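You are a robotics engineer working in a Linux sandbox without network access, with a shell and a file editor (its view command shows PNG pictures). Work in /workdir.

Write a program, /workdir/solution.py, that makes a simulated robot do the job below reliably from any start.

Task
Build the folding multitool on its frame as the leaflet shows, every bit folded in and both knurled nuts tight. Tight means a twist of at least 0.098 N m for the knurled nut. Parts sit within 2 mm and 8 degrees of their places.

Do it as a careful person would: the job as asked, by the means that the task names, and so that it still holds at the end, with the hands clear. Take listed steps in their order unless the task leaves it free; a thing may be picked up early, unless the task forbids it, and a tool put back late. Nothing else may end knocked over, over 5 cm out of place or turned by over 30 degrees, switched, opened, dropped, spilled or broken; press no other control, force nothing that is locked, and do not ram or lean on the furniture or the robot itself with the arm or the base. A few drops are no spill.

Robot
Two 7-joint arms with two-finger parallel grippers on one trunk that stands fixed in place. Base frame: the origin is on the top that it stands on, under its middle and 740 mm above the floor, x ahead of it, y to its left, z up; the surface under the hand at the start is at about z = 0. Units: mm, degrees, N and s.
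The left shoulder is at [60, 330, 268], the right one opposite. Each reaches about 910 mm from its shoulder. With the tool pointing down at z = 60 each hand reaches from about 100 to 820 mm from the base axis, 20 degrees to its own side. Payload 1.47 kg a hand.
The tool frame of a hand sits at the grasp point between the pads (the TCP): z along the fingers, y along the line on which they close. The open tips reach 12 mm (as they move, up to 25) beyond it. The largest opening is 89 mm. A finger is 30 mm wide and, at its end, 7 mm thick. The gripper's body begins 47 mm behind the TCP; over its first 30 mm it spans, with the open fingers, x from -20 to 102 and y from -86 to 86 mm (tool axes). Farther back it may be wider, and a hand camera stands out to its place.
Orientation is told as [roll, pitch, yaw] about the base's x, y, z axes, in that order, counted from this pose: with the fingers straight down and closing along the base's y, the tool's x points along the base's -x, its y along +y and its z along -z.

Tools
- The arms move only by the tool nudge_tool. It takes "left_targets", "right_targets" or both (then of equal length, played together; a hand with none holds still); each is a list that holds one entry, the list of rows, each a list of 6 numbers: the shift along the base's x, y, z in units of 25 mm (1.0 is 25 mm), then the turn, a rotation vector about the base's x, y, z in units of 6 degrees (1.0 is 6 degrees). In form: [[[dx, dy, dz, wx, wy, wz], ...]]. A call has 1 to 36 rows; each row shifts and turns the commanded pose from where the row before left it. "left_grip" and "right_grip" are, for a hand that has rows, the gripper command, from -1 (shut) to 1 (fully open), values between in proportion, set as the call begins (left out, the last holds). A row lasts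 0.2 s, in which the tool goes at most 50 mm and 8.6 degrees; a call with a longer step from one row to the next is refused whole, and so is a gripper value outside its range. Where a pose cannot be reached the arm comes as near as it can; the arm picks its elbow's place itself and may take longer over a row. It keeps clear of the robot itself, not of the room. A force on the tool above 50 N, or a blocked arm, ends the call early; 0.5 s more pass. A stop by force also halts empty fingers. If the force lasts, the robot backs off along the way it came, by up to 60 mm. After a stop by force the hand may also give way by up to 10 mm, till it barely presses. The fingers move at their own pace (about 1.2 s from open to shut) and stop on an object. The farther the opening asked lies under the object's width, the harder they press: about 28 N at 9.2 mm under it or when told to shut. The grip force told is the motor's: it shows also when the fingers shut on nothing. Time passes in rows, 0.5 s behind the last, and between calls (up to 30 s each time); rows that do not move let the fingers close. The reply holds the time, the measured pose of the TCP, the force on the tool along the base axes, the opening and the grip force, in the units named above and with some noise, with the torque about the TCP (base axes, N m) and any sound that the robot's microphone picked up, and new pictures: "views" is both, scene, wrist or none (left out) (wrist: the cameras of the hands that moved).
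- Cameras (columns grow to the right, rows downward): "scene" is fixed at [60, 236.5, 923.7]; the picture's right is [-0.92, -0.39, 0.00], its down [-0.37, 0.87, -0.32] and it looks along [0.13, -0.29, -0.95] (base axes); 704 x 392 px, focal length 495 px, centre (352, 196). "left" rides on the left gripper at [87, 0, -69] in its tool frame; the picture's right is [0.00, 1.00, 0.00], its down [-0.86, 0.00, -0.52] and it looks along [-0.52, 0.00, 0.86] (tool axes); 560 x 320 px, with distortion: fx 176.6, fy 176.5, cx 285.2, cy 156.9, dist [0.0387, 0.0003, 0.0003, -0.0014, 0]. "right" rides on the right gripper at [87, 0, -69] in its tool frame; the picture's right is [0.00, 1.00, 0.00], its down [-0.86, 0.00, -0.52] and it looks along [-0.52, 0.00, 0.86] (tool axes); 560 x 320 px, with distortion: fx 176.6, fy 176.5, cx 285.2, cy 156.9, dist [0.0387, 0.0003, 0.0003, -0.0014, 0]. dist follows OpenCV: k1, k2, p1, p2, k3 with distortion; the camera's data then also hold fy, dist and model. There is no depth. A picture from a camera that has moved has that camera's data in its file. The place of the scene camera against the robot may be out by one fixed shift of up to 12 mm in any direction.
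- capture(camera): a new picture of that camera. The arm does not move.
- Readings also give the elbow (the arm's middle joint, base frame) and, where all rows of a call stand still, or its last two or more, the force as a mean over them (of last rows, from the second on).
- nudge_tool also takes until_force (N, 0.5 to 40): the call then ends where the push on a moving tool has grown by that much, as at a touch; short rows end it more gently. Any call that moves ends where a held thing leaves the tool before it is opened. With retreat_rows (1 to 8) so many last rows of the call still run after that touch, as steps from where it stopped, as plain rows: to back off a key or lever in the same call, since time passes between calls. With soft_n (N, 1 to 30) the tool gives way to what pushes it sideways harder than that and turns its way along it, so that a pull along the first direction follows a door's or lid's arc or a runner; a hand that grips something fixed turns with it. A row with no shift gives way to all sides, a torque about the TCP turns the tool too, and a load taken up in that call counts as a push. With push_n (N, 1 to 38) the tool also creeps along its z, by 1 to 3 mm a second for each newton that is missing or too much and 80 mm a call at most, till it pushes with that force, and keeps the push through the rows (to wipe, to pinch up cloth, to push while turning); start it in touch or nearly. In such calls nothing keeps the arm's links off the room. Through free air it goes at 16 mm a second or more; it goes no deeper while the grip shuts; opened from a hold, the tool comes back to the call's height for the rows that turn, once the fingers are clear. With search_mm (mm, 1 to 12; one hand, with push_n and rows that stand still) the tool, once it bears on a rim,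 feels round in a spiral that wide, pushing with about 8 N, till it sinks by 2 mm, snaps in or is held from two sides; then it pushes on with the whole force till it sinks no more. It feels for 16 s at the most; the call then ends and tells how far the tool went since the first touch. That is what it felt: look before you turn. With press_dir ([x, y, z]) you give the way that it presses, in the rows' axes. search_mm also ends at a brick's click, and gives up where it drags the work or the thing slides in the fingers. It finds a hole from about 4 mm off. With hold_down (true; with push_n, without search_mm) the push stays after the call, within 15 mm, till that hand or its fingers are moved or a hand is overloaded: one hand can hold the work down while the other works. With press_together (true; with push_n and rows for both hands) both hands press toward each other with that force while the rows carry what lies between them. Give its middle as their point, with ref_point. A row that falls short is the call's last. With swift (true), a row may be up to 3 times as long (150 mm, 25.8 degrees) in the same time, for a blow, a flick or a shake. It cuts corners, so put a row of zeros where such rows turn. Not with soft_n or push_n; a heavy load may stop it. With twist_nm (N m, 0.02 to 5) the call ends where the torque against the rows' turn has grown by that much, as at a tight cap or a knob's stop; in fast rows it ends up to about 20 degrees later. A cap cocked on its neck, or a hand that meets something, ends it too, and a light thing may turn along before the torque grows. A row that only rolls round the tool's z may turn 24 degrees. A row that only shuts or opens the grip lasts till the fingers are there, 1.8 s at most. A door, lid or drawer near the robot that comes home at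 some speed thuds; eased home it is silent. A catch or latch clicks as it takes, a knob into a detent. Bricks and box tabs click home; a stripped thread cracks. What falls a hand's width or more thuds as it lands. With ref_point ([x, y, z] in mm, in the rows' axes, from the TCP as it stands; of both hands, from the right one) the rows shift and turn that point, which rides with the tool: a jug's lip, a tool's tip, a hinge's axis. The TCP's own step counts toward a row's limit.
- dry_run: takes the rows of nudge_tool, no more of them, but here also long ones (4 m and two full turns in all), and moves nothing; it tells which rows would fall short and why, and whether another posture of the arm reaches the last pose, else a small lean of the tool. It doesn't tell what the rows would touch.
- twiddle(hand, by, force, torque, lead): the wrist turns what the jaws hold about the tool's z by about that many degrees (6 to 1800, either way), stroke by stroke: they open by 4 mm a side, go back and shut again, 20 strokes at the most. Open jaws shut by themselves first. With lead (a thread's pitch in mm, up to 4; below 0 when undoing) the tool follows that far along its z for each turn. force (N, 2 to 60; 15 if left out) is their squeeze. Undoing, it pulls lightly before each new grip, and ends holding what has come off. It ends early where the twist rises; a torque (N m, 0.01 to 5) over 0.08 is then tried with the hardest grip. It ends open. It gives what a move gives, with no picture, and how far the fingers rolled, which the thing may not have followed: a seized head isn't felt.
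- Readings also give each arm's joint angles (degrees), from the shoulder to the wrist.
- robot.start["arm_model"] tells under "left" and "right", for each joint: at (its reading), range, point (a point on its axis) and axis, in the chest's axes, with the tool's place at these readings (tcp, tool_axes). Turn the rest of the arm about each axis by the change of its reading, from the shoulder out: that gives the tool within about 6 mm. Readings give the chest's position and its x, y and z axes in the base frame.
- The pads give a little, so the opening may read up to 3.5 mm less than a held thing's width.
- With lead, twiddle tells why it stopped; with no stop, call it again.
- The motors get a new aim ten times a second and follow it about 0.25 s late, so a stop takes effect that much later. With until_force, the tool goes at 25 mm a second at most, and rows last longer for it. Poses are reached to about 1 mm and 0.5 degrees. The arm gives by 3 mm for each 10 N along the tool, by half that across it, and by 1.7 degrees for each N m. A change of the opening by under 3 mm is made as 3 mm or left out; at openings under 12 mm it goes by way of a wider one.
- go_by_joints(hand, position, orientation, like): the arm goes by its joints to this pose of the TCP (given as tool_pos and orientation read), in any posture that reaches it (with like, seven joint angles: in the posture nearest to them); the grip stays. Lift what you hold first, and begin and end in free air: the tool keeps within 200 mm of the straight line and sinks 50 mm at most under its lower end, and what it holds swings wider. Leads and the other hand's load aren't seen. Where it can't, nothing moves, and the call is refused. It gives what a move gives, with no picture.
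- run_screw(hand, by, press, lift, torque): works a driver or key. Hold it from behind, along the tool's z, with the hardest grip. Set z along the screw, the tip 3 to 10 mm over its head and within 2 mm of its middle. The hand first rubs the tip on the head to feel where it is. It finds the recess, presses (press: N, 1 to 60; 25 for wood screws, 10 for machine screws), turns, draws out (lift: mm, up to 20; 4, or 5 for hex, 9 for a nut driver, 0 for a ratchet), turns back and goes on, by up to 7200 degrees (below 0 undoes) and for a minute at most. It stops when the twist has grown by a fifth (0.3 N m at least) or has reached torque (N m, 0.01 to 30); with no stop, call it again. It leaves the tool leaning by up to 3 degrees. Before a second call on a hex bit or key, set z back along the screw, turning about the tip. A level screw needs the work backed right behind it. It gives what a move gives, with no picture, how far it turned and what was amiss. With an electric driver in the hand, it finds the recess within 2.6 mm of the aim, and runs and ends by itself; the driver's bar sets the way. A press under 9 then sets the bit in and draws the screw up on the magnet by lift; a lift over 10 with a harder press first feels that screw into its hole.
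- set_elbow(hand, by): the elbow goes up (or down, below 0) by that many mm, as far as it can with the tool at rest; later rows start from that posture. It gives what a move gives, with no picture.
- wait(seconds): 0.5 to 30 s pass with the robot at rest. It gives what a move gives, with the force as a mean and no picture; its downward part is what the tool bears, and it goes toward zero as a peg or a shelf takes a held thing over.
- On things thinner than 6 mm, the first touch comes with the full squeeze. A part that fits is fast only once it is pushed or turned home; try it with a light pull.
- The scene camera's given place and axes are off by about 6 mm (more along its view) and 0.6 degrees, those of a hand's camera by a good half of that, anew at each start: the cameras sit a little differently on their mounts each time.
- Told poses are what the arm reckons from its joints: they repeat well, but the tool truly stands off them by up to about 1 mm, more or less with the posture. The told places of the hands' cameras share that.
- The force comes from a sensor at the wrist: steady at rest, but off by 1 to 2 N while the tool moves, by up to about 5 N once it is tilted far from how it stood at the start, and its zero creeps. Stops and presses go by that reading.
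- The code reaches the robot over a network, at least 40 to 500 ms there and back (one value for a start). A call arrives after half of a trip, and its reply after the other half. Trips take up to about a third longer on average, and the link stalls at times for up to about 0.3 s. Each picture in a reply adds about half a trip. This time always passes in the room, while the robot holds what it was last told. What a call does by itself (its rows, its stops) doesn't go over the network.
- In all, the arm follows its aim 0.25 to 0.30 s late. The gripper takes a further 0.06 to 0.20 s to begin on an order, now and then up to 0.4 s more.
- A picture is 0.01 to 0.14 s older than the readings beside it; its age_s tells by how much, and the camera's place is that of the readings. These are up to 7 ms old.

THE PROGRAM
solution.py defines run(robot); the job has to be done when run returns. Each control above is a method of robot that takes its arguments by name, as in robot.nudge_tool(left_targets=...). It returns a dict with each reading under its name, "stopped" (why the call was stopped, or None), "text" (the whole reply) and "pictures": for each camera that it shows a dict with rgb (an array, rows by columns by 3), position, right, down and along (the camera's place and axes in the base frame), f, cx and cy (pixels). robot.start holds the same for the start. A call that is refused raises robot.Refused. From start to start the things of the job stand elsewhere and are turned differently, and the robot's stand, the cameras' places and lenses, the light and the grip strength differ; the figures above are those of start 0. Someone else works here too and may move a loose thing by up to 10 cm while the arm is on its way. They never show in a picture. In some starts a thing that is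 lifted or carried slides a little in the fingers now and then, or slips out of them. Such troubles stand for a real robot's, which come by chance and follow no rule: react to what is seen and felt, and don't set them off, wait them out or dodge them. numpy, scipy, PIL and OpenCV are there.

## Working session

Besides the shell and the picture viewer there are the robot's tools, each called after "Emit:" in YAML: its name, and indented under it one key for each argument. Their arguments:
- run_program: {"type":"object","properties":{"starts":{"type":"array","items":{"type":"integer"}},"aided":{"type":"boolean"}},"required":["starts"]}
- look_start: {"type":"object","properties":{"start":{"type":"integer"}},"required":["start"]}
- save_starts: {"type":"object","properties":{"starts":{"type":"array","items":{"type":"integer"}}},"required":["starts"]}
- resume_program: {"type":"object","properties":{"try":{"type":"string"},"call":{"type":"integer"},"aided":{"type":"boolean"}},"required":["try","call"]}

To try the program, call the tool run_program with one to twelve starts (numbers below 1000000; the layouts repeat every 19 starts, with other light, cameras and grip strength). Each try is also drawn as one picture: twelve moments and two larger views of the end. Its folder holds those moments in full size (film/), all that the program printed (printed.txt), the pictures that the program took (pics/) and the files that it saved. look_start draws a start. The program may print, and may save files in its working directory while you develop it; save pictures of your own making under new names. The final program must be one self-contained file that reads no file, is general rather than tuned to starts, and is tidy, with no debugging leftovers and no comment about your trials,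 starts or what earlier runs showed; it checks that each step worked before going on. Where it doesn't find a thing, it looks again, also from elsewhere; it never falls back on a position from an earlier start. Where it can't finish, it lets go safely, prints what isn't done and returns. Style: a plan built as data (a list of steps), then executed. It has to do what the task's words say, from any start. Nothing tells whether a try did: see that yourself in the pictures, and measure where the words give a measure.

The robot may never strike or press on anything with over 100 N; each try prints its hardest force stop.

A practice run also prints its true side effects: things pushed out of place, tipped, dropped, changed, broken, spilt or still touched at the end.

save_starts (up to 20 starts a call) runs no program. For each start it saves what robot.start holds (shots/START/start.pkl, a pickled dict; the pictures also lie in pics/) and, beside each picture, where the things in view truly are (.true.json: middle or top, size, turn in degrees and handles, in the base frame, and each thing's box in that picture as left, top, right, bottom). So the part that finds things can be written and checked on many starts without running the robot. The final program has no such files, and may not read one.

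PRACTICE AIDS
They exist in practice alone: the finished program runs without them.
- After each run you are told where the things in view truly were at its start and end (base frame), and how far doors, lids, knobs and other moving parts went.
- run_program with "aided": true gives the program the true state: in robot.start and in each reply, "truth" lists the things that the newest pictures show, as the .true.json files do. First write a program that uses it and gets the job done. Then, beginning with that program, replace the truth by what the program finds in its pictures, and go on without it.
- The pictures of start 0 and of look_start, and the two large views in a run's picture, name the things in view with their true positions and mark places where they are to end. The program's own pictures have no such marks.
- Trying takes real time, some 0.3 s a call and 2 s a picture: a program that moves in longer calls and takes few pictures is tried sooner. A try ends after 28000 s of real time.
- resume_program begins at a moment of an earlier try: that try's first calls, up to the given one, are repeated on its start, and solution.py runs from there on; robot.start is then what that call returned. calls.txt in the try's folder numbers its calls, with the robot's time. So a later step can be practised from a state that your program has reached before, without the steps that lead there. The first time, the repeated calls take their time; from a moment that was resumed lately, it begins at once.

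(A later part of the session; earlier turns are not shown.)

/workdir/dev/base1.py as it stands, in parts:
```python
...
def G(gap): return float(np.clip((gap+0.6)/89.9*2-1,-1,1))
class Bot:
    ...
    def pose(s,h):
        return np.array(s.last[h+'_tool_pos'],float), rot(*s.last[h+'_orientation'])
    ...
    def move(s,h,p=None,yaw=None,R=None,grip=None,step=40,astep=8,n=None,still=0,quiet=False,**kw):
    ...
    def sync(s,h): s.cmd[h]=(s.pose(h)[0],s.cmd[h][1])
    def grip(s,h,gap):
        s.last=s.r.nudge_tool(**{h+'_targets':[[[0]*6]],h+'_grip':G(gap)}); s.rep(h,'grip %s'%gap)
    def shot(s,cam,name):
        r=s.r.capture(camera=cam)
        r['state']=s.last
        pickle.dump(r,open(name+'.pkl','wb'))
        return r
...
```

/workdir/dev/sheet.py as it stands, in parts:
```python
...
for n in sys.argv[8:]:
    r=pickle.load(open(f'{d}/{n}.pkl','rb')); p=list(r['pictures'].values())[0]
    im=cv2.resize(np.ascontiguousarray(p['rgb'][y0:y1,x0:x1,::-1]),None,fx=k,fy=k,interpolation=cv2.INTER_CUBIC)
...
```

```bash
cd /workdir; python3 - <<'EOF'
import re
for l in open('runs/010_start1/printed.txt'):
    l=l.rstrip()
    if 'every row' in l: continue
    l=re.sub(r'(left|right) hand would fall short: ','',l).replace('(1 is at the shoulder)','').replace('no clear posture reaches the last pose from here','NOPOST').replace('another posture of the arm reaches the last pose','OTHER').replace('degrees','').replace('it does with the tool turned by','lean').replace("the arm would meet the robot's body",'BODY')
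    print(l[:170] if l[0]!='{' else l[:900])
EOF
```

```text
left to [300. 380. 250.] at [300.4, 379.2, 251.2] [0.0, -0.1, 0.0] F [-0.2, 0.0, 0.0] M [-0.02, -0.02, -0.02] gap 24.8 0.0 t 3.0  []
left to [300. 380. 250.] at [300.9, 379.2, 250.7] [-0.1, 0.0, 90.2] F [-0.5, 0.3, 0.0] M [-0.04, -0.06, -0.01] gap 24.8 0.1 t 4.9  []
[6.3, -49.2, -13.5, 151.3, -10.4, 77.2, -90.1] [-126.0, 363.1, 498.0]
right to [ 300. -380.  250.] at [299.6, -380.5, 249.7] [0.2, -0.1, 0.2] F [0.2, -0.1, 0.1] M [0.02, 0.02, 0.0] gap 24.8 0.0 t 7.2  []
right to [ 300. -380.  250.] at [299.7, -379.9, 249.4] [0.0, 0.2, -90.4] F [-0.1, -0.2, -0.1] M [0.03, -0.01, 0.0] gap 24.8 0.1 t 9.2  []
[18.3, -52.4, -22.5, 151.1, -17.7, 79.6, -82.1] [-126.1, -413.1, 485.0]
{'stopped': None, 'text': "row 1, 2 (row 1: BODY; short by 198.0 mm and 51.0 ; NOPOST; lean [-11.0, -11.0, 0.0]  about the base axes)", 'right hand would fall short': "row 1, 2 (row 1: BODY; short by 198.0 mm and 51.0 ; NOPOST; lean [-11.0, -11.0, 0.0]  about the base axes)", 'truth': [{'name': 'blue hex bit', 'centre': [355.0, 214.0, 24.0], 'size': [67.0, 14.0, 5.0], 'yaw': -90.0, 'tilt': 0, 'foot_top_z': [21.0, 26.0]}, {'name': 'brass spacer', 'centre': [245.0, -115.0, 24.0], 'size': [12.0, 12.0, 5.0], 'yaw': -90.0, 'tilt': 0, 'foot_top_z': [21.0, 26.0]}, {'name': 'green star bit', 'centre': [300.0, 114.0, 24.0], 'size': [67.0, 14.0, 5.0], 'yaw': -90.0, 'tilt': 0, 'foot_top_z': [21.0, 26.0]}, {'name': 'brass spacer', 'centre': [245.0, -160.0, 24.0], 'size': [12.0, 12.0, 5.0], 'yaw': -90.0, 'tilt': 0, 'foot_top_z': [21.0, 26.0]}, {'name': 'red hex bit', 'centre': [245.0, 213.0, 24.0], '
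left (195, 317) 0 row 1, 2 (row 1: BODY; short by 41.0 mm and 21.0 ; NOPOST; lean [0.0, 30.0, 0.0]  about
left (195, 317) 90 row 2 (row 2: BODY; short by 69.0 mm and 0.0 ; NOPOST; lean [-11.0, 11.0, 0.0]  about th
left (195, 317) 180 row 2 (row 2: joint 2, 4 at its end ; short by 53.0 mm and 0.0 ; OTHER)
left (195, 317) 270 row 2 (row 2: joint 2, 4 at its end ; short by 53.0 mm and 0.0 ; NOPOST; lean [0.0, 15.0, 0.0]  a
left (195, 267) 0 row 1, 2 (row 1: BODY; short by 9.0 mm and 4.0 ; NOPOST; lean [0.0, 15.0, 0.0]  about th
left (195, 267) 90 row 2 (row 2: joint 2, 4 at its end ; short by 37.0 mm and 0.0 ; OTHER)
left (195, 267) 180 row 2 (row 2: joint 2, 4 at its end ; short by 37.0 mm and 0.0 ; OTHER)
left (195, 267) 270 row 2 (row 2: joint 2, 4 at its end ; short by 37.0 mm and 0.0 ; OTHER)
left (8, -117) 270 row 2 (row 2: BODY; short by 64.0 mm and 0.0 ; NOPOST; lean [11.0, -11.0, 0.0]  about th
left (25, -199) 0 row 1, 2 (row 1: the arm would meet the other arm; short by 58.0 mm and 8.0 ; NOPOST; lean [-15.0, 0.0, 0.0]  about the
left (25, -199) 90 row 1, 2 (row 1: the arm would meet the other arm; short by 109.0 mm and 0.0 ; NOPOST; lean [-21.0, -21.0, 0.0]  about
left (25, -199) 180 row 1, 2 (row 1: the arm would meet the other arm; short by 57.0 mm and 7.0 ; NOPOST; lean [-11.0, -11.0, 0.0]  about t
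left (25, -199) 270 row 1, 2 (row 1: the arm would meet the other arm; short by 71.0 mm and 20.0 ; NOPOST; lean [-11.0, -11.0, 0.0]  about
left (150, -332) 0 row 1, 2 (row 1: the arm would meet the other arm; short by 141.0 mm and 17.0 ; NOPOST)
left (150, -332) 90 row 1, 2 (row 1: the arm would meet the other arm; short by 66.0 mm and 0.0 ; NOPOST)
left (150, -332) 180 row 1, 2 (row 1: the arm would meet the other arm; short by 71.0 mm and 9.0 ; NOPOST)
left (150, -332) 270 row 1, 2 (row 1: the arm would meet the other arm; short by 54.0 mm and 14.0 ; NOPOST)
left (178, -268) 0 row 1, 2 (row 1: the arm would meet the other arm; short by 28.0 mm and 4.0 ; NOPOST; lean [-15.0, 0.0, 0.0]  about the
left (178, -268) 90 row 2 (row 2: BODY; short by 10.0 mm and 0.0 ; NOPOST; lean [-15.0, 0.0, 0.0]  about the
left (389, -395) 0 row 1, 2 (row 1: the arm is stretched; short by 90.0 mm and 11.0 ; NOPOST)
left (389, -395) 90 row 1, 2 (row 1: the arm is stretched; short by 89.0 mm and 0.0 ; NOPOST)
left (389, -395) 180 row 1, 2 (row 1: the arm is stretched; short by 90.0 mm and 11.0 ; NOPOST)
left (389, -395) 270 row 1, 2 (row 1: the arm is stretched; short by 90.0 mm and 20.0 ; NOPOST)
left (244, -311) 0 row 1, 2 (row 1: the arm would meet the other arm; short by 56.0 mm and 7.0 ; OTHER)
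left (244, -311) 90 row 1, 2 (row 1: the arm would meet the other arm; short by 54.0 mm and 0.0 ; OTHER)
left (244, -311) 180 row 1, 2 (row 1: the arm would meet the other arm; short by 54.0 mm and 7.0 ; OTHER)
left (244, -311) 270 row 1, 2 (row 1: the arm would meet the other arm; short by 54.0 mm and 14.0 ; OTHER)
left (118, -175) 90 row 2 (row 2: the arm would meet the other arm; short by 94.0 mm and 0.0 ; NOPOST; lean [-11.0, -11.0, 0.0]  about the
right (195, 317) 0 row 1, 2 (row 1: the arm would meet the other arm; short by 84.0 mm and 11.0 ; NOPOST; lean [21.0, 21.0, 0.0]  about t
right (195, 317) -90 row 2 (row 2: BODY; short by 77.0 mm and 0.0 ; NOPOST; lean [11.0, 11.0, 0.0]  about th
right (195, 317) -270 row 2 (row 2: BODY; short by 77.0 mm and 0.0 ; NOPOST; lean [11.0, 11.0, 0.0]  about th
right (195, 267) 0 row 1, 2 (row 1: the arm would meet the other arm; short by 5.0 mm and 1.0 ; NOPOST; lean [0.0, 15.0, 0.0]  about the
right (250, 317) 0 row 1, 2 (row 1: the arm would meet the other arm; short by 68.0 mm and 9.0 ; NOPOST; lean [15.0, 0.0, 0.0]  about the
right (250, 317) -90 row 1, 2 (row 1: the arm would meet the other arm; short by 68.0 mm and 0.0 ; NOPOST; lean [15.0, 0.0, 0.0]  about the
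right (250, 317) -180 row 1, 2 (row 1: the arm would meet the other arm; short by 69.0 mm and 9.0 ; NOPOST; lean [15.0, 0.0, 0.0]  about the
right (250, 317) -270 row 1, 2 (row 1: the arm would meet the other arm; short by 69.0 mm and 18.0 ; NOPOST; lean [0.0, -15.0, 0.0]  about t
right (355, 317) 0 row 1, 2 (row 1: the arm would meet the other arm; short by 67.0 mm and 8.0 ; NOPOST; lean [15.0, 0.0, 0.0]  about the
right (355, 317) -90 row 1, 2 (row 1: the arm would meet the other arm; short by 67.0 mm and 0.0 ; NOPOST; lean [15.0, 0.0, 0.0]  about the
right (355, 317) -180 row 1, 2 (row 1: the arm would meet the other arm; short by 65.0 mm and 8.0 ; NOPOST; lean [15.0, 0.0, 0.0]  about the
right (355, 317) -270 row 1, 2 (row 1: the arm would meet the other arm; short by 65.0 mm and 17.0 ; NOPOST; lean [15.0, 0.0, 0.0]  about th
right (195, -255) 0 row 2 (row 2: BODY; short by 73.0 mm and 0.0 ; OTHER)
right (195, -255) -90 row 2 (row 2: joint 2, 4 at its end ; short by 32.0 mm and 0.0 ; OTHER)
right (195, -255) -180 row 2 (row 2: joint 2, 4 at its end ; short by 32.0 mm and 0.0 ; OTHER)
right (195, -255) -270 row 2 (row 2: joint 2, 4 at its end ; short by 32.0 mm and 0.0 ; OTHER)
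right (8, -117) 0 row 1, 2 (row 1: BODY; short by 187.0 mm and 41.0 ; OTHER)
right (8, -117) -90 row 2 (row 2: BODY; short by 89.0 mm and 0.0 ; NOPOST; lean [15.0, 0.0, 0.0]  about the
right (8, -117) -180 row 1, 2 (row 1: BODY; short by 198.0 mm and 43.0 ; OTHER)
right (8, -117) -270 row 2 (row 2: BODY; short by 95.0 mm and 0.0 ; OTHER)
right (25, -199) 0 row 1, 2 (row 1: BODY; short by 208.0 mm and 53.0 ; NOPOST; lean [-15.0, 0.0, 0.0]  abo
right (25, -199) -90 row 1, 2 (row 1: BODY; short by 204.0 mm and 0.0 ; OTHER)
right (25, -199) -180 row 1, 2 (row 1: BODY; short by 198.0 mm and 51.0 ; NOPOST; lean [-11.0, -11.0, 0.0]  a
right (25, -199) -270 row 1, 2 (row 1: BODY; short by 199.0 mm and 102.0 ; NOPOST; lean [-21.0, -21.0, 0.0] 
right (150, -332) 0 row 1, 2 (row 1: BODY; short by 82.0 mm and 37.0 ; NOPOST)
right (150, -332) -90 row 1, 2 (row 1: BODY; short by 56.0 mm and 0.0 ; NOPOST)
right (150, -332) -180 row 1, 2 (row 1: BODY; short by 42.0 mm and 19.0 ; NOPOST)
right (150, -332) -270 row 1, 2 (row 1: BODY; short by 35.0 mm and 32.0 ; NOPOST)
right (178, -268) 0 row 1, 2 (row 1: BODY; short by 27.0 mm and 12.0 ; NOPOST; lean [-15.0, 0.0, 0.0]  abou
right (178, -268) -90 row 2 (row 2: joint 2, 4 at its end ; short by 81.0 mm and 0.0 ; NOPOST; lean [0.0, 15.0, 0.0] 
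right (178, -268) -180 row 2 (row 2: joint 2, 4 at its end ; short by 81.0 mm and 0.0 ; OTHER)
right (178, -268) -270 row 2 (row 2: joint 2, 4 at its end ; short by 81.0 mm and 0.0 ; NOPOST; lean [-15.0, 0.0, 0.0] 
right (118, -175) 0 row 2 (row 2: joint 2, 4 at its end ; short by 34.0 mm and 0.0 ; OTHER)
right (118, -175) -90 row 2 (row 2: joint 2, 4 at its end ; short by 33.0 mm and 0.0 ; OTHER)
right (118, -175) -180 row 2 (row 2: joint 2, 4 at its end ; short by 33.0 mm and 0.0 ; OTHER)
right (118, -175) -270 row 1, 2 (row 1: BODY; short by 4.0 mm and 3.0 ; NOPOST; lean [-11.0, -11.0, 0.0]  abou
```

```bash
cd /workdir; cat > dev/plan.py <<'EOF'
import pickle,cv2,numpy as np
def proj(p,P):
    d=P-p['position']; z=d@p['along']; x=d@p['right']/z; y=d@p['down']/z
    if 'dist' in p:
        k1,k2,p1,p2,k3=p['dist']; r=x*x+y*y; g=1+k1*r+k2*r*r+k3*r**3
        x,y=x*g+2*p1*x*y+p2*(r+2*x*x), y*g+p1*(r+2*y*y)+2*p2*x*y
    u=p['cx']+p['f']*x; v=p['cy']+p.get('fy',p['f'])*y
    u=np.where(z>1,u,-99); return u,v
def plan(p,x0,x1,y0,y1,z,res):
    X,Y=np.meshgrid(np.arange(x1,x0,-res),np.arange(y1,y0,-res),indexing='ij')
    u,v=proj(p,np.stack([X,Y,X*0+z],-1))
    return cv2.remap(p['rgb'],u.astype('f4'),v.astype('f4'),cv2.INTER_LINEAR)
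EOF
python3 - <<'EOF'
import sys; sys.path.insert(0,'dev')
from plan import *
ims=[]
for i in (15,14,11,12,6,9):
    s=pickle.load(open(f'shots/{i}/start.pkl','rb'))
    im=plan(s['pictures']['scene'],-300,900,-1000,1000,0,2.8)[:,:,::-1].copy()
    for x in range(-200,900,200):
        r=int((900-x)/2.8); cv2.line(im,(0,r),(2000,r),(255,255,0),1); cv2.putText(im,str(x),(0,r),0,0.4,(0,255,255))
    for y in range(-800,1000,200):
        c=int((1000-y)/2.8); cv2.line(im,(c,0),(c,2000),(255,255,0),1); cv2.putText(im,str(y),(c,12),0,0.4,(0,255,255))
    ims.append(im)
cv2.imwrite('v/a.png',np.vstack([np.hstack(ims[k:k+2]) for k in (0,2,4)]))
EOF
```

```text
(no output)
```

View /workdir/v/a.png

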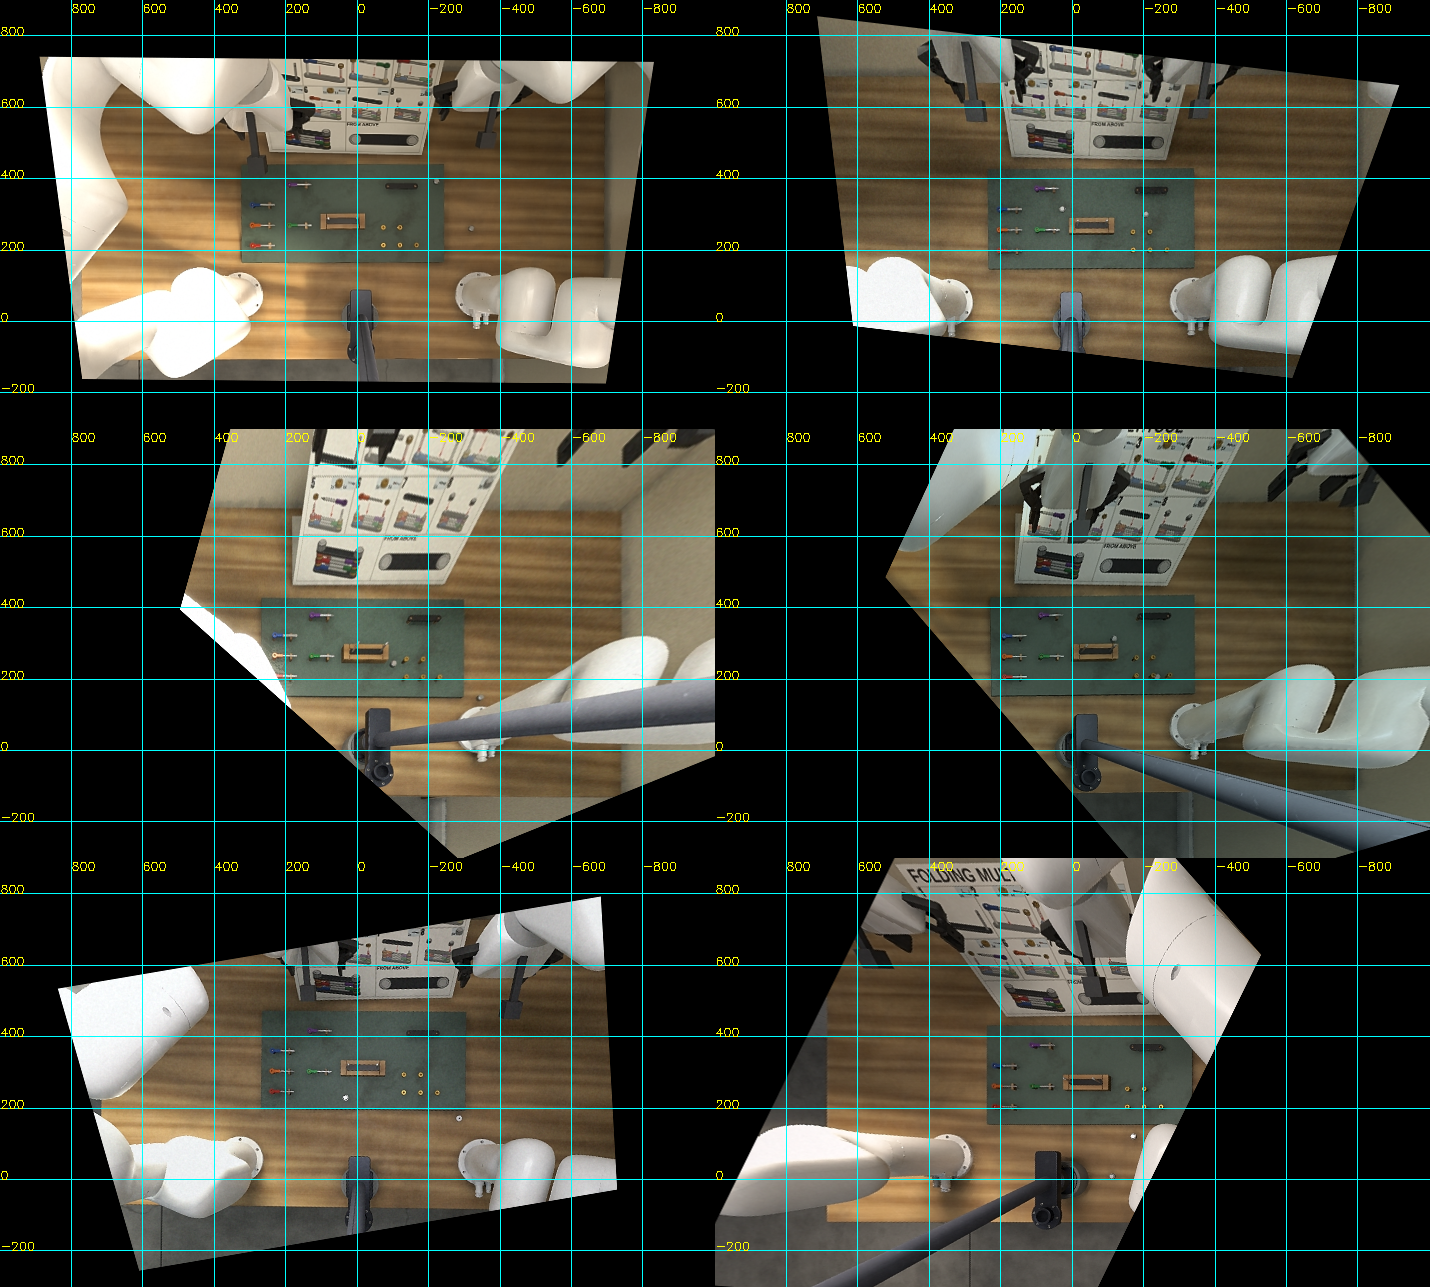

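```bash
cd /workdir; cat dev/base1.py > solution.py; cat >> solution.py <<'EOF'
TIP=25.5
def run(robot):
    b=Bot(robot); h='right'
    T=robot.start['truth']
    fr=np.array([t for t in T if 'frame' in t['name']][0]['centre'])
    b.move('left',[300,400,280],quiet=True)
    def rel(name,tag):
        p,R=b.pose(h)
        c=[t for t in b.last.get('truth',[]) if name in t['name']]
        if not c: print('   none'); return
        t=min(c,key=lambda t:np.linalg.norm(np.array(t['centre'])-p))
        print(tag,b.last['t'],'rel',np.round(R.T@(np.array(t['centre'])-p),1),'yaw',t['yaw'],'tilt',t['tilt'],'gap',b.last[h+'_finger_gap'],(b.last['stopped'] or '')[:70])
    for name,off in (('spacer',(-17,-110)),('spacer',(-17,-155)),('green',(-10,122)),('purple',(100,122)),('plate',(95,-160))):
        x,y=fr[:2]+off
        b.move(h,[x,y,110],yaw=-90,grip=G(28),quiet=True)
        b.move(h,[x,y,22+TIP],step=20,quiet=True)
        b.grip(h,0)
        b.move(h,[x,y,58],step=4,quiet=True)
        b.last=b.shot(h,name+'0')|{k:v for k,v in b.last.items() if k not in('truth','pictures')}
        rel(name,name+' up')
        b.move(h,[x,y,110],quiet=True); rel(name,'  a')
        for k,p in enumerate([(fr[0]+60,fr[1],110),(fr[0]+60,fr[1]-100,80),(x,y,110),(x,y,62)]):
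            b.move(h,p,quiet=True); rel(name,'  b')
            if b.last['stopped']: b.sync(h); break
        b.shot(h,name+'1')
        b.move(h,[x,y,49.5],step=3,until_force=4,quiet=True)
        b.grip(h,28)
        b.move(h,[x,y,110],quiet=True)
EOF
```

```text
(no output)
```

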